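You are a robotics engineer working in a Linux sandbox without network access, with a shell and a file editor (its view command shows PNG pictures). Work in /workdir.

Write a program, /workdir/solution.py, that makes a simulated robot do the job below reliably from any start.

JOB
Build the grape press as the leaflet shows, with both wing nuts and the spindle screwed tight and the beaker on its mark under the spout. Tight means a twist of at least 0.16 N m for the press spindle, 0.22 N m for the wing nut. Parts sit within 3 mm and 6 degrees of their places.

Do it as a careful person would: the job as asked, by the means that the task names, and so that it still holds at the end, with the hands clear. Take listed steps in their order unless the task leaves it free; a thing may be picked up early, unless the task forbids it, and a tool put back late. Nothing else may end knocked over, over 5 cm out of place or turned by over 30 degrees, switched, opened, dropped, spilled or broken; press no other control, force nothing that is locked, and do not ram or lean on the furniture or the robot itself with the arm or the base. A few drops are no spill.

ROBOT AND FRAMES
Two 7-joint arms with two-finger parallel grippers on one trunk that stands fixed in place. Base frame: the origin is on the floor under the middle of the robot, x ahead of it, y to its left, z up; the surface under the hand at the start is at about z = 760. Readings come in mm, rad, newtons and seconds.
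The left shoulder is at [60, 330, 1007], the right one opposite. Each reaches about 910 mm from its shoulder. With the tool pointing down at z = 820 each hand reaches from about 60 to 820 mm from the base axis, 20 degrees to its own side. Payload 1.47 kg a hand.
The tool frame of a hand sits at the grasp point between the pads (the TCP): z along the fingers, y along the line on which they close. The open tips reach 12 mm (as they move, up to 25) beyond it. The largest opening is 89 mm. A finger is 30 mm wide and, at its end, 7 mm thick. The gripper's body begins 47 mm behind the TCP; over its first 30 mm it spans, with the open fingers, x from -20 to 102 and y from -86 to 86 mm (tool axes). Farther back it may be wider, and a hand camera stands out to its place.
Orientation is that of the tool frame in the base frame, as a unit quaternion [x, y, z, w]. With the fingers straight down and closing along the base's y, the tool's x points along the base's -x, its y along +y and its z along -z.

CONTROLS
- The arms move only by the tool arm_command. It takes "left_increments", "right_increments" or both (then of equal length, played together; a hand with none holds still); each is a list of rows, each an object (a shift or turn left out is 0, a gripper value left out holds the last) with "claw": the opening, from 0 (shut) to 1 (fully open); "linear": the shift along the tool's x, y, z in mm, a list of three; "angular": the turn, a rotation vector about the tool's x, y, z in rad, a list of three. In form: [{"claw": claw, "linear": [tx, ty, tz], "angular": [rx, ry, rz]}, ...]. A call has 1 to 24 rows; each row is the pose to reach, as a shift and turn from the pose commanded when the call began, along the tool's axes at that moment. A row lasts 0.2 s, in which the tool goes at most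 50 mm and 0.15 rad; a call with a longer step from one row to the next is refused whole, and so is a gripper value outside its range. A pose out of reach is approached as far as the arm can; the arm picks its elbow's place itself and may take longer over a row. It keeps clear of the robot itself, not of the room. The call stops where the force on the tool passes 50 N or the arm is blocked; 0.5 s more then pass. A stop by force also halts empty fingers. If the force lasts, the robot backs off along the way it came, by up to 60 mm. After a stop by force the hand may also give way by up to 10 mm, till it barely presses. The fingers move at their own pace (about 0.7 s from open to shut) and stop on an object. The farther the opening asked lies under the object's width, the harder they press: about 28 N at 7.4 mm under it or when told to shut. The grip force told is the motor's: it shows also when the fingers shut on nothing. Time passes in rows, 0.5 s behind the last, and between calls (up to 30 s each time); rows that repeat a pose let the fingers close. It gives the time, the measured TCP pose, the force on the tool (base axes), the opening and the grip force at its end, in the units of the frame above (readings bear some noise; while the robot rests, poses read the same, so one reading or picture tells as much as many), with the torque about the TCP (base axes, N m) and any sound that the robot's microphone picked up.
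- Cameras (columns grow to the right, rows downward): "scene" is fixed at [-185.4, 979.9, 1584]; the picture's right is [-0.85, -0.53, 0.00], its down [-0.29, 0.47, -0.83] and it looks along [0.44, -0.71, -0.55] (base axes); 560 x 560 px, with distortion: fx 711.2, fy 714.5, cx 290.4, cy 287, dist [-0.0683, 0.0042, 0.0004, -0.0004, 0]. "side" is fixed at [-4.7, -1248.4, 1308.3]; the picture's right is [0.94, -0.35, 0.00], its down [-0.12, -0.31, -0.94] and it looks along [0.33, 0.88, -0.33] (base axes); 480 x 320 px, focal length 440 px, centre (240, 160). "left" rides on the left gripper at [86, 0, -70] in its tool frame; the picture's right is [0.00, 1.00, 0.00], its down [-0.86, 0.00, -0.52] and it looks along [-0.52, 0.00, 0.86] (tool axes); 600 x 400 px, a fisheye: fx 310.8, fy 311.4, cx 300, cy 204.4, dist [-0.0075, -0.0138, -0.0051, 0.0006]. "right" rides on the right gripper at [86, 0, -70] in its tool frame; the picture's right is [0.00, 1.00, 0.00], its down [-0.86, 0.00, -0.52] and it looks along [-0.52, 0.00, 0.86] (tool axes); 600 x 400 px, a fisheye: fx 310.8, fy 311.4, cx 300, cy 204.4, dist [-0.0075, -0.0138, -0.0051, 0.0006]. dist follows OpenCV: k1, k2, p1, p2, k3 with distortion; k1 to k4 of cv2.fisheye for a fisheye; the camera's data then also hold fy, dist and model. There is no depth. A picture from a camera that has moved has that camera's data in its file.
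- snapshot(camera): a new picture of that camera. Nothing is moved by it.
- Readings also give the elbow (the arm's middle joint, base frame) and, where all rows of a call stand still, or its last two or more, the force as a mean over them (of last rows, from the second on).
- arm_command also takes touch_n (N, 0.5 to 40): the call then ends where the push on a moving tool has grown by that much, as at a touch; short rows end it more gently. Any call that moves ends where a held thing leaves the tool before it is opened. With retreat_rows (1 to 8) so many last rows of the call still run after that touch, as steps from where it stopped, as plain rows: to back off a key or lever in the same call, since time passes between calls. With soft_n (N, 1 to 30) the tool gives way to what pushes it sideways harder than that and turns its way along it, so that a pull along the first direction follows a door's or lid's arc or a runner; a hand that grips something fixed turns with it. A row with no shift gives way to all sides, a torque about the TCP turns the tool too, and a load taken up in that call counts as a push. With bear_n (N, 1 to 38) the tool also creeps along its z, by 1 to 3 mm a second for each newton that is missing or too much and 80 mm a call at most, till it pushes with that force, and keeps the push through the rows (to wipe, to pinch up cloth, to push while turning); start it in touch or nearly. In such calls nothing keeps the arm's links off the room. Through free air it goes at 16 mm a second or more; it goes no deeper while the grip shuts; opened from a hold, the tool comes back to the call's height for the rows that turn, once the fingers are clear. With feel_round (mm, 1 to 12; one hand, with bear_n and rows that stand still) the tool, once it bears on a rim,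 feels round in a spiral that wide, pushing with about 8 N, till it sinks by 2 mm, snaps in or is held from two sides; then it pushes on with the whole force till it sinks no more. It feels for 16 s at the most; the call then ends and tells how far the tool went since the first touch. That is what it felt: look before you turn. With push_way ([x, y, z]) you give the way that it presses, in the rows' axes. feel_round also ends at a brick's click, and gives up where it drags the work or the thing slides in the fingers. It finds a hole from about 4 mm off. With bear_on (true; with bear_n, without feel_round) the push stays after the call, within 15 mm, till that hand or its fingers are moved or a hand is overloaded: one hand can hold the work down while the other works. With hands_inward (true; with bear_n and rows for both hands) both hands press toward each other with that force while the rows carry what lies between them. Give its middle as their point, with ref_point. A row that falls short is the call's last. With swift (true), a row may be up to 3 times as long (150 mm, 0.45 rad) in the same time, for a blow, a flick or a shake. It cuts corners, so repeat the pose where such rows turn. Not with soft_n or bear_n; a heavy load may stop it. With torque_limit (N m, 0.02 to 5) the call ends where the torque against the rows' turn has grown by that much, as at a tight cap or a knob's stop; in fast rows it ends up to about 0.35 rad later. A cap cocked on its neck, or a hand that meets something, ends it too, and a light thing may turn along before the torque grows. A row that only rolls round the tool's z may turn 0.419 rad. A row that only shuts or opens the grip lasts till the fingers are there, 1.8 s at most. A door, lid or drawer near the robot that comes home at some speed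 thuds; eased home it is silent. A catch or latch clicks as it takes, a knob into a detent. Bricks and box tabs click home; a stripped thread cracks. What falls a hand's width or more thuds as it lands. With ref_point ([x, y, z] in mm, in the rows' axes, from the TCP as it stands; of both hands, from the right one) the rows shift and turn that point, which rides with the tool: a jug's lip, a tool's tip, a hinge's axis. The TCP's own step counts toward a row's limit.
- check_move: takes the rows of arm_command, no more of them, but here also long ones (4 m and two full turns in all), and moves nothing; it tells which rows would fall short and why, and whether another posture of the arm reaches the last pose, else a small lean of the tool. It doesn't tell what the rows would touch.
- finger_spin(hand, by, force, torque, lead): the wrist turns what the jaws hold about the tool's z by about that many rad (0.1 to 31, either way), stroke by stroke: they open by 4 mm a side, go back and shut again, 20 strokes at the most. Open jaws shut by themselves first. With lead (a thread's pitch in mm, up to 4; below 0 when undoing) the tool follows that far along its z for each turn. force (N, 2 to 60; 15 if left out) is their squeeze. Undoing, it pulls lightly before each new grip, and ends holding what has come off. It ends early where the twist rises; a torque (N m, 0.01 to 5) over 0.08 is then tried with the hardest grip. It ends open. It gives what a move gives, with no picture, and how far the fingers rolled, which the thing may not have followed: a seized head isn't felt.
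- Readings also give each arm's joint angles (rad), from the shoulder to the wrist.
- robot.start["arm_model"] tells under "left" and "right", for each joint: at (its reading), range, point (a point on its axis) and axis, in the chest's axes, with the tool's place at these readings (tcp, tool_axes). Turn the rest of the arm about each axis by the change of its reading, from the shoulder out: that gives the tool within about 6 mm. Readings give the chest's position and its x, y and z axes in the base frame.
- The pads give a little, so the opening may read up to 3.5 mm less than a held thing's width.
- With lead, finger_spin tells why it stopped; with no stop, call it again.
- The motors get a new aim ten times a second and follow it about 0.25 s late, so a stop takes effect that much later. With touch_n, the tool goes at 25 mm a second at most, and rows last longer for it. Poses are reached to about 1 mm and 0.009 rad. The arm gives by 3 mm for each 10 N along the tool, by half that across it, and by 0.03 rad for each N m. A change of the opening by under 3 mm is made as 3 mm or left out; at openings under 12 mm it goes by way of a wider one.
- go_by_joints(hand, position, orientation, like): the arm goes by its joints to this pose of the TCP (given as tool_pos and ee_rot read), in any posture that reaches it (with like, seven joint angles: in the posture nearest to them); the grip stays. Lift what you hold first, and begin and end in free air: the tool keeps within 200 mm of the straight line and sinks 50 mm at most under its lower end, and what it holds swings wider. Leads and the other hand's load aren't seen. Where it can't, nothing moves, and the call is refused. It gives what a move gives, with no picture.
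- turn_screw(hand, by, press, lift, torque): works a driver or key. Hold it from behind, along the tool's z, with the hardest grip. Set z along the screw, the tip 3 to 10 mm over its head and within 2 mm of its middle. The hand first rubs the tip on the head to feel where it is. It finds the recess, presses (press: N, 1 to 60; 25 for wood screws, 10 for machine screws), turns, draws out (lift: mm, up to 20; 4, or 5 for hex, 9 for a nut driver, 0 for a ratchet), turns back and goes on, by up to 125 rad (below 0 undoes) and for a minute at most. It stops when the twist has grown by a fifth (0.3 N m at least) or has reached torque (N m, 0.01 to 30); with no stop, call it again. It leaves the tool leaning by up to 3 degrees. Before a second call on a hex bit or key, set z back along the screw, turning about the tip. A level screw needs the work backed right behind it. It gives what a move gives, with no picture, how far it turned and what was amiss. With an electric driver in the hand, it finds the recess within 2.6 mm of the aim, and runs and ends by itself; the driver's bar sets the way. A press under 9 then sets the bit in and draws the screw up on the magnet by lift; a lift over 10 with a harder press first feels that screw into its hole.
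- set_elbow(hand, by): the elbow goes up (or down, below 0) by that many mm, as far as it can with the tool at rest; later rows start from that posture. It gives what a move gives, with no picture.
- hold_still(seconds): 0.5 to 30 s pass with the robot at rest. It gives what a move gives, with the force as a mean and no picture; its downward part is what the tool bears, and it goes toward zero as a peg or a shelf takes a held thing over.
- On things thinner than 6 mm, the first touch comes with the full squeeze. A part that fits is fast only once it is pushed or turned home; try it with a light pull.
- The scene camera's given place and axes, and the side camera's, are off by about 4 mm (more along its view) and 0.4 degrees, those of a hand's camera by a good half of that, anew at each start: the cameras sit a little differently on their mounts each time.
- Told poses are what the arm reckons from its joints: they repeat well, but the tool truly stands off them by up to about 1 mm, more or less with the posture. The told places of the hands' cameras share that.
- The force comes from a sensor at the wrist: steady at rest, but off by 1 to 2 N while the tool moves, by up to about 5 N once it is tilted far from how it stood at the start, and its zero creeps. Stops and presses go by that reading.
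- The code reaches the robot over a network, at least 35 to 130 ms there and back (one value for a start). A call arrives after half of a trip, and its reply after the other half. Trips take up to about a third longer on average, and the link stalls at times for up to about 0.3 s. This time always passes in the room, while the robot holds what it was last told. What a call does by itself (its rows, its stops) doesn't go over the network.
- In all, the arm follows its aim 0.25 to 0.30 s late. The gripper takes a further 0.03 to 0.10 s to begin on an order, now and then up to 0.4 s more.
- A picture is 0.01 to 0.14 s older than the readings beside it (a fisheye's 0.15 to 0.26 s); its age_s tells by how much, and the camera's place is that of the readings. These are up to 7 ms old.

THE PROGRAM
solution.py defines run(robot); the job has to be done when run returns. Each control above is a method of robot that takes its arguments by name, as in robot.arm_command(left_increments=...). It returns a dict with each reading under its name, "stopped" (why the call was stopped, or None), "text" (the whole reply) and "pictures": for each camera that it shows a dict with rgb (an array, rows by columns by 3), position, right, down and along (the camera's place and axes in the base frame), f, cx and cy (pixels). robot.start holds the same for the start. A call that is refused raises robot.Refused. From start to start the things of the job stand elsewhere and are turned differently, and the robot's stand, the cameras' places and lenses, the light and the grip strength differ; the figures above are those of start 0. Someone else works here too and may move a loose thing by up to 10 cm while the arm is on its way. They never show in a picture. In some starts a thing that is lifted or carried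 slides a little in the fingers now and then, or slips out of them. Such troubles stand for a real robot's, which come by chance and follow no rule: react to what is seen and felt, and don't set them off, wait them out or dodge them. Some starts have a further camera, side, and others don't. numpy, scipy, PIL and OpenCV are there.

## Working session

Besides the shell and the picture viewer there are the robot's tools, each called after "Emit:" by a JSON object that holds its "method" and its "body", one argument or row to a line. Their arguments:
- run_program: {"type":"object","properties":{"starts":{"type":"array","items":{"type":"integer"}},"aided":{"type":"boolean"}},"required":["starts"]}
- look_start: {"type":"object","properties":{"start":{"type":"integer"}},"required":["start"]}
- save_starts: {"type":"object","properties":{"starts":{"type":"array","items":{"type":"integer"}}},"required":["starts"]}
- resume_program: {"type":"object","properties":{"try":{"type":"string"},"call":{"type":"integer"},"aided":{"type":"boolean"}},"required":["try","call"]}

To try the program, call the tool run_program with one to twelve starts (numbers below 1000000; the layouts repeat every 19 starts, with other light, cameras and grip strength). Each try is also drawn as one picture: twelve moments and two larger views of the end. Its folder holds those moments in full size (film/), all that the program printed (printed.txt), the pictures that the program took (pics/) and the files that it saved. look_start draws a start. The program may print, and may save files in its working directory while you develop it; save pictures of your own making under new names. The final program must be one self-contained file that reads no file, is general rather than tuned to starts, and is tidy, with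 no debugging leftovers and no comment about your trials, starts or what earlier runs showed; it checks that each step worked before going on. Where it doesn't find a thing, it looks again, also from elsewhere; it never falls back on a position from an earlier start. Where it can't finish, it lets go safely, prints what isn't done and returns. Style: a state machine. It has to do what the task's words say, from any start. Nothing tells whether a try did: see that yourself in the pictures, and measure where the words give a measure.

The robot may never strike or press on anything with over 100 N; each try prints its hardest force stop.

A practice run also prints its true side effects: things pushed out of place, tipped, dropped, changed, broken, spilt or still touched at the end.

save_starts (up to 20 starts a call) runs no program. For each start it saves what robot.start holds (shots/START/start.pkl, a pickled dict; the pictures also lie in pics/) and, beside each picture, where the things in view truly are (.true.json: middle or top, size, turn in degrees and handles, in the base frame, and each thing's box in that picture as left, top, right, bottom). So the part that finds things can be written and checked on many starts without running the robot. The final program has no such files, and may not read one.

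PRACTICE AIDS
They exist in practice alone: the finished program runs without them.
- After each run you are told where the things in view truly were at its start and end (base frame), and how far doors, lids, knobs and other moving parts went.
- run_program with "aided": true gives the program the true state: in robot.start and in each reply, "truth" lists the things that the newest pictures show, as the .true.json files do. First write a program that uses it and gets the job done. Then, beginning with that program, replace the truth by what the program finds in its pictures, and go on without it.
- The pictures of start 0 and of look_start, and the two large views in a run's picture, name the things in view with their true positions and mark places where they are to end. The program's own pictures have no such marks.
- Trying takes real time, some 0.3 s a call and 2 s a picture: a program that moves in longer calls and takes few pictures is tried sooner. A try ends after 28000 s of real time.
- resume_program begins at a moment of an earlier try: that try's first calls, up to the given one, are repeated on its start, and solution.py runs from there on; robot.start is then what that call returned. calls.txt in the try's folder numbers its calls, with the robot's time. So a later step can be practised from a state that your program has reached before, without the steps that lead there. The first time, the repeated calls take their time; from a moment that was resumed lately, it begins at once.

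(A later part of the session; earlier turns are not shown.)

View /workdir/runs/017_start2/film.png

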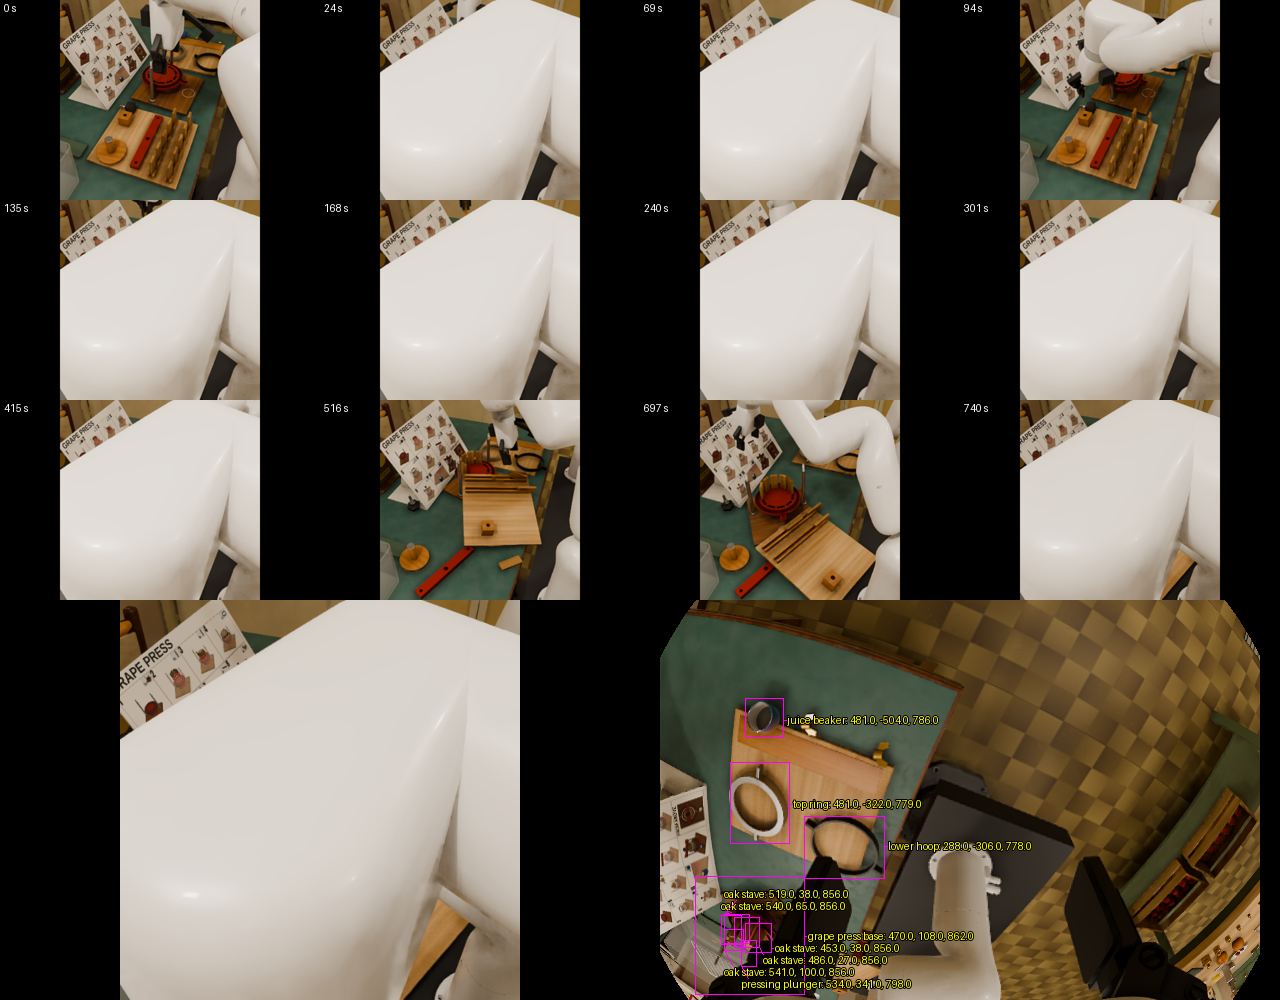

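```bash
cd /workdir && wc -l src/*.py && cat src/j_job.py
```

```text
  278 src/a_geom.py
  248 src/b_see.py
  194 src/c_kit.py
   50 src/c_spot.py
  147 src/d_reach.py
  106 src/e_arm.py
  112 src/f_scene.py
  274 src/g_plan.py
   53 src/h_steps.py
  119 src/i_pilot.py
  404 src/j_job.py
 1985 total


# ---------------------------------------------------------------- the job

ALL_ROUND = (0.55, 0.3, 0.15, 0.5)
TWO_SIDES = (0.25, 0.25)
CLOSE_UP = (0.35, 0.45, 0.3)
FEELERS = np.vstack([np.zeros((1, 3)), circle(1.7, 0, 6), circle(3.4, 0, 10, 0.3)])
SETBACKS = 8


class Job:
    """The state machine: each state is a method that does its work and gives the next state."""

    def __init__(self, robot):
        self.robot = robot
        self.right, self.left = self.arms = [Arm(robot, 'right'), Arm(robot, 'left')]
        self.scene = Scene([arm.chain.shoulder for arm in self.arms])
        self.pilot = Pilot(self.arms, self.scene)
        self.todo = list(STEPS)
        self.arm = self.right
        self.thing = self.carry = self.hold = self.goal = self.near = None
        self.opening, self.setbacks, self.failed = OPEN, 0, []

    def run(self, state=None):
        state = state or self.find_press
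        while state:
            try:
                state = state()
            except (Trouble, self.robot.Refused) as trouble:
                print(f'{self.step.kind.name}, {state.__name__}: {trouble}')
                state = self.after_trouble(state)

    def after_trouble(self, state):
        self.setbacks += 1
        if state == self.give_up:
            return self.report
        if self.setbacks > SETBACKS:
            return self.give_up
        return state if state in (self.find_press, self.survey_mat, self.survey_rack) else self.recover

    @property
    def step(self):
        return self.todo[0]

    @property
    def press(self):
        return self.scene.one(PRESS).T

    # -- finding things

    def locate(self, kind, arm, centre, half, distance, views=()):
        """Finds one of the big things near a place, looking from more and more sides. Gives the pictures."""
        views = list(views)
        for aside in (np.zeros(3), *circle(half, 0, 4)):
            if self.scene.one(kind) or (views and self.scene.search(kind, views, centre, half, count=3)):
                return views
            views = views[-2:] + self.pilot.look_at(centre + aside, distance, TWO_SIDES, arm)
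        raise Trouble(f'the {kind.name} is nowhere to be seen')

    def calibrate(self, arm, give):
        """Puts a hand camera's mount right, and the press's pose with it."""
        views = self.pilot.look_at(apply(self.press, (0, 0, PLATE)), 280, ALL_ROUND, arm)
        fit = self.scene.fit_press(views, self.press, give, camera=arm.camera)
        if len(views) < 3 or fit.match < 0.55:
            arm.camera.mount = MOUNT.copy()
            raise Trouble(f'the {arm.name} camera has no clear view of the press')
        self.scene.move_press(fit.T)

    def survey(self, tray, arm, side, kinds, small, nooks):
        """Finds a tray beside the press and the parts on it; small ones from close by."""
        views = self.locate(tray, arm, self.press[:3, 3] + (-35, 290 * side, BOARD), 130, 330)
        T = self.scene.one(tray).T
        if tray is RACK:
            self.scene.find_staves(views)
        for kind in kinds:
            self.scene.search(kind, views, T[:3, 3], 230)
        for nook in nooks:
            views += self.pilot.look_at(apply(T, nook), 230, (0.35, 0.35), arm)
        wanted = sum(step.kind is small for step in STEPS)
        self.scene.search(small, views, apply(T, np.mean(nooks, 0)), 170, wanted, count=4 * wanted)

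    def seek(self, kind, near):
        """Looks for a part from close by: round a place, then all over the work table."""
        tiles = apply(self.press, grid((-110, 70), span(540, 180), [BOARD]))
        for tile in (near, *sorted(tiles, key=lambda tile: math.dist(tile, near))):
            views = self.pilot.look_at(tile, 200 + kind.radius, CLOSE_UP)
            for unusual in (False, True) if views else ():
                for thing in self.scene.search(kind, views, tile, 130, unusual=unusual):
                    return thing
        return None

    def find_press(self):
        self.pilot.park(self.left) if self.left in self.pilot.active else None
        views = self.locate(PRESS, self.right, np.array([520, -100, TABLE]), 250, 440)
        self.locate(LEAFLET, self.right, self.press[:3, 3] + (240, -50, TABLE), 130, 440, views)
        self.calibrate(self.right, 5)
        return self.survey_mat

    def survey_mat(self):
        self.survey(MAT, self.right, -1, (RING, HOOP, BEAKER), NUT, [(-100, -130, BOARD), (20, -130, BOARD)])
        return self.survey_rack

    def survey_rack(self):
        self.calibrate(self.left, 1)
        self.survey(RACK, self.left, 1, (YOKE, PLUNGER), SPINDLE, [BLOCK - 20 * EZ])
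        return self.next_step

    # -- from one step to the next

    def next_step(self):
        self.thing, self.setbacks, self.failed = None, 0, []
        self.near = (self.scene.one(MAT if self.step.kind in (HOOP, RING, NUT, BEAKER) else RACK)).centre
        return self.plan if self.scene.loose(self.step.kind) else self.find

    def step_done(self):
        self.todo.pop(0)
        return self.next_step if self.todo else self.finish

    def find(self):
        """Forgets where the part was and looks for it anew."""
        if self.thing in self.scene.things:
            self.scene.things.remove(self.thing)
        self.thing = self.seek(self.step.kind, self.near)
        if self.thing is None:
            return self.give_up
        return self.seated if self.step.fits(inv(self.press) @ self.thing.T) else self.plan

    def plan(self):
        """Chooses a part, an arm and a grip: straight to its seat if the grip is firm, else by way of a perch."""
        loose = sorted(self.scene.loose(self.step.kind), key=lambda thing: math.dist(thing.centre, self.press[:3, 3]))
        place = self.step.place(self.press)
        for margin, thing in itertools.product((0.3, -1.5), [self.thing] if self.thing else loose):
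            carry = Planner(self.arms, self.scene, thing, margin, self.failed).carry(place)
            if not carry or carry.grip.cost > 0.3:
                other = detour(self.arms, self.scene, thing, place, margin, self.failed)
                carry = other if other and (not carry or other.grip.cost < carry.grip.cost - 0.15) else carry
            if carry:
                self.carry, self.thing, self.arm, self.near = carry, thing, carry.arm, thing.centre
                return self.approach
        self.thing, self.near = (self.thing or loose[0]), (self.thing or loose[0]).centre
        raise Trouble('no grip fits in')

    # -- taking a part to its place

    def approach(self):
        """Brings the open hand over the part and makes sure that the part is still there."""
        carry, thing = self.carry, self.thing
        self.opening = carry.grip.width + SLACK
        self.pilot.travel(self.arm, carry.approach[-1], carry.q_pick, self.opening)
        tip = 0.01 if tilt_of(thing.T) < 0.02 else 0.04
        fit = self.scene.refit(thing, [self.arm.look()], (2, 2, 0.4, tip, tip, 0.06), 6, 4, 3, 2, 2)
        far, angle = apart(fit.T @ carry.grip.T, carry.approach[0])
        if fit.match < 0.4 or far > 4.5 or angle > 0.15:
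            raise Trouble('it is not where it was')
        thing.move(fit.T)
        return self.grasp

    def grasp(self):
        arm, grip = self.arm, self.carry.grip
        tool = self.thing.T @ grip.T
        self.failed.append(tool)
        arm.glide(tool @ pose((0, 0, -32)), touch_n=8)
        arm.trim()
        arm.feel(tool, 5)
        missing = apply(inv(arm.T), tool[:3, 3])
        if missing[2] > 2.5:
            raise Trouble('the fingers met something')
        arm.jaws(0)
        if not self.grips():
            raise Trouble('the fingers did not take it')
        self.hold = shifted(inv(grip.T), apply(inv(arm.T), tool[:3, 3]) * (1, 0, 1))
        return self.transport

    def grips(self):
        width = self.carry.grip.width
        return max(0.45 * width, width - 6) < self.arm.gap < width + 3

    def make_sure_of_hold(self):
        if not self.grips():
            raise Trouble('it has left the fingers')

    def transport(self):
        arm, carry = self.arm, self.carry
        free = arm.shift(carry.lift[-1][:3, 3] - carry.lift[0][:3, 3], touch_n=15)
        self.make_sure_of_hold()
        if not free:
            raise Trouble('it is caught on something')
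        self.pilot.travel(arm, carry.lower[-1], carry.q_place, None, self.thing, self.hold)
        return self.align

    def align(self):
        """Sees, in one picture, how the part sits in the fingers and where the press stands."""
        arm, thing, carry = self.arm, self.thing, self.carry
        self.make_sure_of_hold()
        view = arm.look()
        fit = fit_in_hand(thing.kind, self.hold, view)
        self.hold, self.goal = inv(view.tool) @ fit.T, carry.goal
        thing.move(fit.T)
        if carry.place.final:
            fit = self.scene.fit_press([view], self.press, 2, thing)
            if fit.match < 0.35:
                raise Trouble('the press is not where it was')
            self.goal = fit.T @ inv(self.press) @ carry.goal
        return self.seat

    def seat(self):
        """Lowers the part into its place; where it lands on a rim, tries a little aside."""
        arm, place = self.arm, self.carry.place
        tool = self.goal @ inv(self.hold)
        if apart(tool, self.carry.goal @ self.carry.grip.T)[1] > 0.35:
            raise Trouble('it has swung round in the fingers')
        arm.glide(shifted(tool, place.aside + EZ * (arm.aim[2, 3] - tool[2, 3])))
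        above = place.entry + 5
        for aside in FEELERS if place.entry else FEELERS[:1]:
            ways = [place.aside + EZ * above, place.aside + 1.5 * EZ, 4 * EZ] if place.aside.any() else [EZ * above]
            if arm.glide(*[shifted(tool, aside + way) for way in ways], touch_n=6):
                arm.trim()
            height = self.push_down(tool[2, 3], self.step.push if place.final else 5)
            self.make_sure_of_hold()
            if height < (2.2 if place.entry else 6):
                return self.release
            arm.shift(EZ * max(above - height, 2), touch_n=20)
        raise Trouble('it does not go in')

    def push_down(self, bottom, force):
        """Pushes the held part down as long as it sinks. Gives how high it stays over its place."""
        arm, before = self.arm, np.inf
        while 1.0 < (height := arm.T[2, 3] - bottom) < before - 0.7:
            if before < np.inf:
                arm.aim = pose(arm.T[:3, 3], arm.aim[:3, :3])
            arm.feel(shifted(arm.aim, EZ * (bottom - 2.5 - arm.aim[2, 3])), force, 16)
            before = height
        return height

    def release(self):
        self.thing.move(self.arm.T @ self.hold)
        self.near = self.thing.centre
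        self.let_go(math.dist(self.carry.leave[0][:3, 3], self.carry.leave[-1][:3, 3]))
        if not self.carry.place.final:
            self.failed = []
            return self.find
        return self.check

    def let_go(self, back=50):
        self.hold = None
        self.arm.jaws(max(self.opening, self.arm.gap))
        self.arm.glide(self.arm.aim @ pose((0, 0, -back)), pace=20)

    def check(self):
        """Looks whether the part sits in its place."""
        thing, views = self.thing, [self.arm.look()]
        for _ in range(2):
            press = self.scene.fit_press(views, self.press, 2, thing).T
            fit = self.scene.refit(thing, views, (1.5, 1.5, 1.5, 0.03, 0.03, 0.1), 5, 4, 3, 2)
            if fit.match > 0.4 and self.step.fits(inv(press) @ fit.T):
                thing.move(self.press @ inv(press) @ fit.T)
                return self.seated
            views = self.pilot.look_at(thing.centre, 240, CLOSE_UP, self.arm)
        raise Trouble('it does not sit right')

    def seated(self):
        thing, step = self.thing, self.step
        thing.seat = step.nearest(inv(self.press) @ thing.T)
        thing.move(self.press @ thing.seat)
        return self.take_head if step.thread else self.step_done

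    # -- screwing

    def take_head(self):
        """Brings the open hand down round the head of a nut or of the spindle."""
        thing, thread = self.thing, self.step.thread
        grip = downward((0, 0, thread.tips + finger_tip(thread.width)), 0)
        options = [(abs(q[6] + 1.6) + 3 * arm.chain.strain(q) + (arm is not self.arm), arm, spin @ grip, q)
                   for arm in self.arms for spin in spins(round(2 * math.pi / thread.period))
                   for q in arm.chain.postures(thing.T @ pose(55 * EZ) @ spin @ grip)]
        if not options:
            raise Trouble('its head is out of reach')
        _, arm, grip, q = min(options, key=lambda option: option[0])
        self.arm, self.opening = arm, thread.sweep
        self.pilot.travel(arm, thing.T @ pose(55 * EZ) @ grip, q, self.opening)
        view = arm.look()
        press = self.scene.fit_press([view], self.press, 2, thing).T
        thing.move(press @ thing.seat)
        fit = self.scene.refit(thing, [view], (0.4, 0.4, 1, 0.01, 0.01, 0.1), 4, 3, 2, 2)
        tool = flat(*fit.T[:3, 3], yaw_of(fit.T)) @ grip
        arm.glide(shifted(tool, 30 * EZ))
        arm.trim()
        if fit.match < 0.35 or not arm.feel(tool, 5):
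            raise Trouble('its head is not where it was')
        self.goal = shifted(tool, EZ * (self.step.seat[2, 3] - thread.sink - fit.T[2, 3]))
        return self.screw

    def screw(self):
        """Turns the head stroke by stroke, following the thread down, till the twist rises."""
        arm, thread = self.arm, self.step.thread
        tool, home = arm.aim, self.goal[2, 3]
        left = 2 * math.pi * ((tool[2, 3] - home) / thread.pitch + 3)
        end = thread.period * math.floor(5 / thread.period) / 2
        while left > 0:
            self.shut_on_head()
            stroke = end - arm.q[6]
            rolls = np.linspace(0, stroke, math.ceil(stroke / 0.22) + 1)[1:]
            sinks = np.minimum(rolls * thread.pitch / (2 * math.pi), tool[2, 3] - home)
            poses = [tool @ pose(EZ * (sink + 1), rot(EZ * roll)) for roll, sink in zip(rolls, sinks)]
            if not arm.play(poses, torque_limit=0.13):
                arm.aim = flat(*tool[:2, 3], arm.T[2, 3], yaw_of(arm.aim) - yaw_of(tool)) @ pose(matrix=tool[:3, :3])
                return self.tighten
            left -= stroke
            tool = self.roll_back(poses[-1] @ pose(-EZ), 2 * end)
        raise Trouble('the thread does not take')

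    def shut_on_head(self):
        self.arm.jaws(0)
        if abs(self.arm.gap - self.step.thread.width) > 4:
            raise Trouble('the fingers did not take its head')

    def roll_back(self, tool, angle):
        """Opens the fingers and turns them back round the head. Gives the tool's new pose."""
        self.arm.play([tool], self.opening)
        rolls = np.linspace(0, angle, math.ceil(angle / 0.4) + 1)[1:]
        if not self.arm.play([tool @ turn(-EZ * roll) for roll in rolls]):
            raise Trouble('the fingers met something')
        return self.arm.aim

    def tighten(self):
        """Turns on in small steps till the twist is well over what is asked."""
        arm, thread = self.arm, self.step.thread
        self.roll_back(arm.aim, thread.period * max(0, math.ceil((arm.q[6] - 1) / thread.period)))
        arm.rest()
        idle, twists = arm.moment[2], [0]
        self.shut_on_head()
        while min(twists[-2:]) < thread.twist and twists[-1] < 1.5 * thread.twist:
            if arm.q[6] > 2.8:
                return self.screw_on
            arm.play([arm.aim @ turn(EZ * (0.05 if twists[-1] < 0.6 * thread.twist else 0.02))] * 3)
            twists.append(arm.moment[2] - idle)
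        arm.play([arm.aim @ turn(-EZ * 0.02)])
        self.let_go(55)
        return self.check_home

    def screw_on(self):
        self.setbacks += 1
        if self.setbacks > SETBACKS:
            raise Trouble('it does not get tight')
        self.roll_back(self.arm.aim, math.pi)
        return self.screw

    def check_home(self):
        """Looks whether the tight part is all the way down."""
        thing, view = self.thing, self.arm.look()
        press = self.scene.fit_press([view], self.press, 2, thing).T
        home = press @ shifted(self.step.seat, -EZ * self.step.thread.sink)
        fits = [Fit(thing.kind.shape, home @ spin, [view], (0.4, 0.4, 2, 0.01, 0.01, 0.15)).run(5, 4, 3, 2)
                for spin in spins(round(self.step.thread.period / 0.3), self.step.thread.period)]
        fit = max(fits, key=lambda fit: fit.match)
        if fit.match < 0.35 or abs(fit.T[2, 3] - home[2, 3]) > 2.5:
            raise Trouble('it is tight before it is down')
        thing.seat = inv(press) @ fit.T
        self.scene.move_press(press)
        return self.step_done

    # -- when something goes wrong, and the end

    def recover(self):
        """Frees the hand, then takes a new look at the press and the part."""
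        self.free_hand()
        views = self.pilot.look_at(apply(self.press, (0, 0, 850)), 300, CLOSE_UP) if self.setbacks % 3 == 0 else []
        if views:
            self.scene.move_press(self.scene.fit_press(views, self.press, 5, self.thing).T)
        return self.find

    def free_hand(self):
        """Puts a held part back where it was taken from, and draws the hand away."""
        arm, carry = self.arm, self.carry
        if self.hold is not None and self.grips():
            if arm.aim[2, 3] < carry.lower[-1][2, 3] and apart(arm.aim, carry.lower[0])[0] < apart(arm.aim, carry.lift[0])[0]:
                arm.shift(EZ * (carry.lower[-1][2, 3] - arm.aim[2, 3]), touch_n=20)
            if math.dist(arm.aim[:2, 3], carry.lift[0][:2, 3]) > 8:
                self.pilot.travel(arm, carry.lift[-1], carry.q_pick, None, self.thing, self.hold)
            arm.feel(carry.lift[0], 6, 30)
        elif self.hold is not None:
            self.near = np.array([*arm.T[:2, 3], BOARD])
        if self.hold is not None or self.scene.room().clearance(placed(load_balls(arm.gap), arm.T), BERTH) < BERTH:
            self.let_go()

    def give_up(self):
        self.free_hand()
        return self.finish

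    def finish(self):
        for arm in list(self.pilot.active):
            self.pilot.park(arm)
        return self.report

    def report(self):
        if self.todo:
            print('Not done:', ', '.join(step.kind.name for step in self.todo))
        else:
            print('The grape press is built.')


def run(robot):
    Job(robot).run()
```

```bash
cd /workdir && cat src/i_pilot.py src/e_arm.py src/d_reach.py
```

```text
# ---------------------------------------------------------------- through free air

CRUISE = TABLE + 110
BERTH = 12.0


def eye_pose(point, distance, heading, slant):
    """The tool pose whose camera faces a point from the side of a heading, slant off the vertical."""
    T = downward((0, 0, 0), heading, slant - math.asin(-MOUNT[0, 2]))
    eye = T @ MOUNT
    return shifted(T, point - distance * eye[:3, 2] - eye[:3, 3])


class Pilot:
    """Takes one arm at a time through free air, while the other is parked."""

    def __init__(self, arms, scene):
        self.arms, self.scene, self.active = arms, scene, list(arms)
        self.phase = 0.0

    @staticmethod
    def ascent(arm, T, q, balls):
        """Tool poses and postures over a pose, from cruising height up."""
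        stops, least = [], max(0, CRUISE - placed(balls, T)[:, 2].min())
        for rise in least + np.arange(0, 260, 50):
            high = shifted(T, rise * EZ)
            q = arm.chain.solve(high, q, stiff=40)
            if q is None or (rise > least and arm.chain.strain(q) > 1.1):
                break
            stops.append((high, q))
        return stops

    @staticmethod
    def clear(arm, start, end, balls, room):
        """Whether an arm can swing from one posture to another."""
        for q in np.linspace(start, end, 3 + int(np.abs(end - start) @ (16, 16, 12, 14, 8, 8, 4)))[1:-1]:
            hand = placed(balls, arm.chain.pose(q))
            if hand[:, 2].min() < CRUISE - 25 or room.clearance(np.vstack([hand, arm.chain.balls(q)]), BERTH) < BERTH:
                return False
        return True

    def route(self, arm, T, q, balls, room):
        """The tool poses and postures between which an arm swings on its way to a pose."""
        ups, downs = self.ascent(arm, arm.aim, arm.q, balls), self.ascent(arm, T, q, balls)
        for i, j in sorted(itertools.product(range(len(ups)), range(len(downs))), key=sum):
            if self.clear(arm, ups[i][1], downs[j][1], balls, room):
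                return [ups[i], downs[j]]
        for (_, start), (_, end) in zip(ups[-1:], downs[-1:]):
            for shoulder, elbow in ((-0.4, 1.9), (-0.1, 1.2), (-0.7, 1.6)):
                via = (start + end) / 2
                via[[1, 3]] = shoulder, elbow
                if self.clear(arm, start, via, balls, room) and self.clear(arm, via, end, balls, room):
                    return [ups[-1], (arm.chain.pose(via), via), downs[-1]]
        raise Trouble('there is no free way for the arm')

    def travel(self, arm, T, q, gap=None, held=None, hold=None):
        """Goes to a tool pose in free air; gap is the opening wanted there."""
        for other in [other for other in self.active if other is not arm]:
            self.park(other)
        self.active = [arm]
        self.fly(arm, T, q, gap, held, hold)

    def fly(self, arm, T, q, gap=None, held=None, hold=None):
        balls = load_balls(arm.gap, held and held.kind, hold)
        (first, start), *stops = self.route(arm, T, q, balls, self.scene.room(held))
        moving = apart(first, arm.aim)[0] < 1 or arm.glide(first)
        for stop, end in stops:
            pieces = 1 + int(np.abs(end - start)[:6].max() / 1.3)
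            for k in range(1, pieces + 1):
                moving = moving and arm.swing(start + (end - start) * k / pieces, stop if k == pieces else None)
            start = end
        if apart(T, stops[-1][0])[0] > 1 or (gap and abs(gap - arm.gap) > 2):
            moving = moving and arm.glide(T, gap=gap)
        if not moving:
            raise Trouble(f'the {arm.name} arm was stopped on its way')

    def park(self, arm):
        side = np.sign(arm.chain.shoulder[1])
        T = downward(arm.chain.shoulder + (140, 310 * side, 130), 1.15 * side)
        self.fly(arm, T, arm.chain.postures(T)[0])
        self.active.remove(arm)

    def outlooks(self, arm, point, distance, slants):
        """For each slant, a pose and posture from which an arm's camera sees a point; as unlike as may be."""
        room, balls = self.scene.room(), load_balls(OPEN)
        blockers = [body for body in self.scene.bodies() if body.distance(point) > 15]
        chosen, bearings = [], []
        for slant in slants:
            options = []
            for heading in self.phase + np.arange(12) * math.pi / 6:
                T = eye_pose(point, distance, heading, slant)
                eye, hand = (T @ MOUNT)[:3, 3], placed(balls, T)
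                if room.clearance(hand, FREE) < FREE or any(body.hides(point[None], eye)[0] for body in blockers):
                    continue
                for q in arm.chain.postures(T)[:1]:
                    if room.clearance(arm.chain.balls(q), FREE) >= FREE:
                        novelty = min([abs(wrap(heading - other)) for other in bearings], default=2)
                        effort = arm.chain.strain(q) ** 2 + 0.1 * abs(q[4]) + 0.02 * abs(q[6] - arm.q[6])
                        options.append((effort - min(novelty, 2), heading, T, q))
            if options:
                _, heading, T, q = min(options, key=lambda option: option[0])
                bearings.append(heading), chosen.append((T, q))
        return sorted(chosen, key=lambda outlook: outlook[1][6], reverse=bool(arm.q[6] > 0))

    def look_at(self, point, distance, slants, arm=None):
        """Pictures of a point from several sides, never twice from the same places."""
        self.phase += 0.2
        best = []
        for each in [arm] if arm else sorted(self.arms, key=lambda each: each not in self.active):
            for far in (distance, distance + 60, distance + 130):
                if len(best) < len(slants) and len(outlooks := self.outlooks(each, point, far, slants)) > len(best):
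                    arm, best = each, outlooks
        views = []
        for T, q in best:
            self.travel(arm, T, q, OPEN)
            views.append(arm.look())
        return views


# ---------------------------------------------------------------- moving

OPEN = 89.0


class Trouble(Exception):
    """A step did not work; the state machine decides what to do about it."""


def downward(position, heading, pitch=0.0):
    """A tool pose with the camera on the side of a heading; pitch tips the fingers away from that side."""
    return flat(*position, heading) @ turn(EX * math.pi) @ turn(-EY * pitch)


class Arm:
    def __init__(self, robot, name):
        self.robot, self.name = robot, name
        chest = pose(robot.start['chest position'], np.array(robot.start['chest axes']).T)
        self.chain = Chain(robot.start['arm_model'][name], chest)
        self.camera = Camera()
        self.take(robot.start, True)

    def take(self, reply, lost_aim=False):
        """Takes in the readings of a reply."""
        def get(key):
            return np.array(reply[f'{self.name}_{key}'], float)
        self.T = pose(get('tool_pos'), Rotation.from_quat(get('ee_rot')).as_matrix())
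        self.q, self.force, self.moment = get('joint angles'), get('force'), get('moment')
        self.gap, self.stopped, self.text = float(get('finger_gap')), reply['stopped'], reply['text']
        if lost_aim or apart(self.T, self.aim)[0] > 8:
            self.aim = self.T
        return reply

    def play(self, poses, gap=None, **options):
        """Goes through tool poses, one a row. Tells whether it came to the end without a stop."""
        for first in range(0, len(poses), 24):
            rows, back, way = [], inv(self.aim), [self.aim, *poses[first:first + 24]]
            for T in way[1:]:
                rows.append({'linear': (back @ T)[:3, 3].tolist(), 'angular': rotvec(back @ T).tolist()})
                if gap is not None:
                    rows[-1]['claw'] = min(1.0, max(0.0, gap / OPEN))
            reply = self.robot.arm_command(**{f'{self.name}_increments': rows}, **options)
            self.aim = way[-1]
            self.take(reply)
            if self.stopped:
                self.aim = self.T if 'torque_limit' in options else self.nearest_on(way)
                return False
        return True

    def nearest_on(self, way):
        """Where the commanded pose lies after a stop: on the way, as far along as the tool got."""
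        def off(T):
            far, angle = apart(T, self.T)
            return far + 60 * angle
        rows = sorted(zip(way, way[1:]), key=lambda ends: off(ends[0]) + off(ends[1]) - apart(*ends)[0])
        best = min((between(*ends, share) for ends in rows[:2] for share in np.linspace(0, 1, 31)), key=off)
        return best if off(best) < 5 else self.T

    def glide(self, *targets, gap=None, pace=30.0, rest=0, **options):
        """Goes along straight lines, pace mm a row."""
        poses, start = [], self.aim
        for T in targets:
            far, angle = apart(start, T)
            n = math.ceil(max(far / pace, angle / min(0.12, pace / 150), 1e-6))
            poses += [between(start, T, (i + 1) / n) for i in range(n)]
            start = T
        return self.play(poses + [start] * rest, gap, **options)

    def shift(self, by, **options):
        return self.glide(shifted(self.aim, by), **options)

    def feel(self, target, force, slow=8.0):
        """Goes to a pose, the last stretch slowly, or up to a touch. Tells whether the way was free."""
        far = max(apart(self.aim, target)[0], 0.1)
        shares = [*np.arange(20, far - slow, 20) / far, *np.arange(max(far - slow, 1), far, 2) / far, 1]
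        return self.play([between(self.aim, target, share) for share in shares], touch_n=force)

    def trim(self):
        """Takes up what the tool lacks of its aim."""
        target, (far, angle) = self.aim, apart(self.T, self.aim)
        if far > 0.35 or angle > 0.004:
            self.aim = self.T
            self.glide(target)

    def jaws(self, gap):
        return self.play([self.aim], gap)

    def swing(self, q, T=None):
        """Goes by the joints to a posture."""
        T = self.chain.pose(q) if T is None else T
        reply = self.robot.go_by_joints(hand=self.name, position=T[:3, 3].tolist(), like=q.tolist(),
                                        orientation=Rotation.from_matrix(T[:3, :3]).as_quat().tolist())
        self.aim = T
        self.take(reply)
        return not self.stopped

    def rest(self, seconds=0.5):
        self.take(self.robot.hold_still(seconds=seconds))

    def look(self):
        self.rest()
        picture = self.robot.snapshot(camera=self.name)['pictures'][self.name]
        told = frame(picture['position'], picture['along'], picture['right']) @ inv(MOUNT)
        return View(picture, self.camera, pose(self.T[:3, 3], told[:3, :3]), self.gap)


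# ---------------------------------------------------------------- reach and room

class Chain:
    """The joints of one arm."""

    def __init__(self, model, chest):
        self.at = np.array(model['at'], float)
        self.low, self.high = np.array(model['range'], float).T
        self.points, self.axes = apply(chest, model['point']), unit(np.array(model['axis']) @ chest[:3, :3].T)
        self.tool = chest @ frame(model['tcp'], model['tool_axes'][2], model['tool_axes'][0])
        self.shoulder = self.points[0]
        self.twists = np.zeros((7, 4, 4))
        self.twists[:, :3, :3] = np.cross(np.eye(3), self.axes[:, None])
        self.twists[:, :3, 3] = np.cross(self.points, self.axes)
        self.squares = self.twists @ self.twists

    def links(self, q):
        change = (q - self.at)[:, None, None]
        out = np.eye(4) + np.sin(change) * self.twists + (1 - np.cos(change)) * self.squares
        for i in range(1, 7):
            out[i] = out[i - 1] @ out[i]
        return out

    def joints(self, links):
        return np.einsum('nij,nj->ni', links[:, :3, :3], self.points) + links[:, :3, 3]

    def pose(self, q):
        return self.links(q)[6] @ self.tool

    def jacobian(self, links):
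        axes = np.einsum('nij,nj->ni', links[:, :3, :3], self.axes)
        return np.hstack([cross(axes, (links[6] @ self.tool)[:3, 3] - self.joints(links)) / 300, axes]).T

    def solve(self, T, q, stiff=1.0, rounds=24):
        """The joint angles nearest to q for a tool pose; stiff holds the upper arm's roll back."""
        ease = np.array([1, 1, 1 / stiff, 1, 1, 1, 1])
        for _ in range(rounds):
            links = self.links(q)
            now = links[6] @ self.tool
            error = np.concatenate([(T[:3, 3] - now[:3, 3]) / 300, rotvec(T @ inv(now))])
            if np.abs(error).max() < 1e-3:
                return q
            J = self.jacobian(links)
            change = ease * (J.T @ np.linalg.solve((J * ease) @ J.T + 1e-3 * np.eye(6), error))
            q = q + change * min(1, 0.5 / np.abs(change).max())
        return None

    def strain(self, q):
        """0 for an easy posture, over 1 for one too near a joint's end, a stretched arm or a straight wrist."""
        room = np.minimum(q - self.low, self.high - q).min()
        agility = np.linalg.svd(self.jacobian(self.links(q)), compute_uv=False)[-1]
        return max(0, (0.45 - room) / 0.35, (0.24 - agility) / 0.15)

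    def postures(self, T):
        """The elbow-up postures that reach a tool pose, the easiest first."""
        wrist = T[:3, 3] - 247 * T[:3, 2] - self.shoulder
        if np.linalg.norm(wrist) > 730:
            return []
        found = []
        for roll, bend in ((0, 1.3), (1.2, 0.9), (-1.2, 0.9), (0, -0.7)):
            q = np.array([math.atan2(wrist[1], wrist[0]) * self.axes[0, 2], 0, 0, 1.4, roll, bend, 0])
            q = self.solve(T, q, stiff=40)
            if q is not None:
                q[[0, 2, 4, 6]] = wrap(q[[0, 2, 4, 6]])
                if self.strain(q) < 1 and abs(q[2]) < 0.8 and abs(q[4]) < 2.4:
                    found.append(q)
                    if q[5] > 0.6 and abs(q[4]) < 1.2:
                        break
        return sorted(found, key=lambda q: self.strain(q) + 0.3 * abs(q[4]))

    def follow(self, poses, q):
        """The postures along a row of tool poses, or None if the arm can't follow them at ease."""
        path = []
        for T in poses:
            after = self.solve(T, q, rounds=15)
            if after is None or self.strain(after) > 1:
                return None
            path.append(q := after)
        return path

    def balls(self, q):
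        """Balls (centre, radius) round the forearm and the wrist."""
        _, _, _, elbow, wrist, _, flange = self.joints(links := self.links(q))
        side = links[5, :3, :3] @ self.axes[5]
        runs = ((elbow, wrist, 72, 6), (wrist - 25 * side, wrist + 25 * side, 58, 2),
                (wrist, flange - 90 * links[6, :3, :3] @ self.tool[:3, 2], 55, 3))
        return np.vstack([np.column_stack([np.linspace(a, b, n), np.full(n, r)]) for a, b, r, n in runs])


@functools.cache
def hand_balls(gap, fine):
    """The gripper and its camera in the tool's frame, in groups of balls; the fingers come first."""
    tip, fingers, knuckles = finger_tip(gap), [], []
    for s in (-1, 1):
        side = [(0, 0), (7, 0), (13.5, -26), (13.5, -44), (0, -44)]
        finger = Solid([(x, s * (gap / 2 + y), tip + z) for x in (-15, 15) for y, z in side])
        fingers.append(skin(finger, 3.5 if fine else 14))
        side = [(0, tip - 42), (17, tip - 42), (44, -47), (52, -90), (-10, -90)]
        knuckles.append(Solid([(x, s * (gap / 2 + y), z) for x in (-19, 19) for y, z in side]))
    body = [Solid([(x * w, y, z) for x in (-1, 1) for y in (-53, 53) for w, z in ((18, -50), (35, -110), (35, -160))]),
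            block(-58, -32, -25, 25, -122, -82), block(74, 112, -14, 14, -102, -66),
            block(37, 88, -14, 14, -130, -90), drum(46, -260, -160, n=8)]
    if not fine:
        return [np.vstack(fingers + [skin(s, 22, 6) for s in knuckles + body])]
    return fingers + [skin(s, 7, 3) for s in knuckles] + [skin(s, 9, 5) for s in body]


def placed(balls, T):
    return np.column_stack([apply(T, balls[:, :3]), balls[:, 3]])


class Room:
    """Solids to keep clear of."""

    def __init__(self, solids):
        self.solids = list(solids)
        self.low = np.array([s.corners.min(0) for s in self.solids])
        self.high = np.array([s.corners.max(0) for s in self.solids])

    def clearance(self, balls, enough):
        """The least distance of some balls from the solids, exact up to enough."""
        points, reach = balls[:, :3], balls[:, 3:] + enough
        near = ((self.low < (points + reach).max(0)) & (self.high > (points - reach).min(0))).all(1)
        for k in np.nonzero(near)[0]:
            close = ((points + reach > self.low[k]) & (points - reach < self.high[k])).all(1)
            if close.any():
                enough = min(enough, (self.solids[k].distance(points[close]) - balls[close, 3]).min())
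        return enough

    def ground(self, xy):
        """The height of the uppermost solid at each of some places."""
        height = np.full(len(xy), TABLE)
        for solid in self.solids:
            up = solid.planes[solid.planes[:, 2] > 0.1]
            top = (-(xy @ up[:, :2].T + up[:, 3]) / up[:, 2]).min(1)
            height = np.where(solid.distance(np.column_stack([xy, top])) < 0.1, np.maximum(height, top), height)
        return height

    def hand_clearance(self, T, gap, least):
        """The hand's distance from the solids, up to 6 mm. It stops measuring once that is under least."""
        clearance = 6.0
        for balls in hand_balls(round(gap), True):
            if clearance >= least:
                clearance = self.clearance(placed(balls, T), clearance)
        return clearance
```

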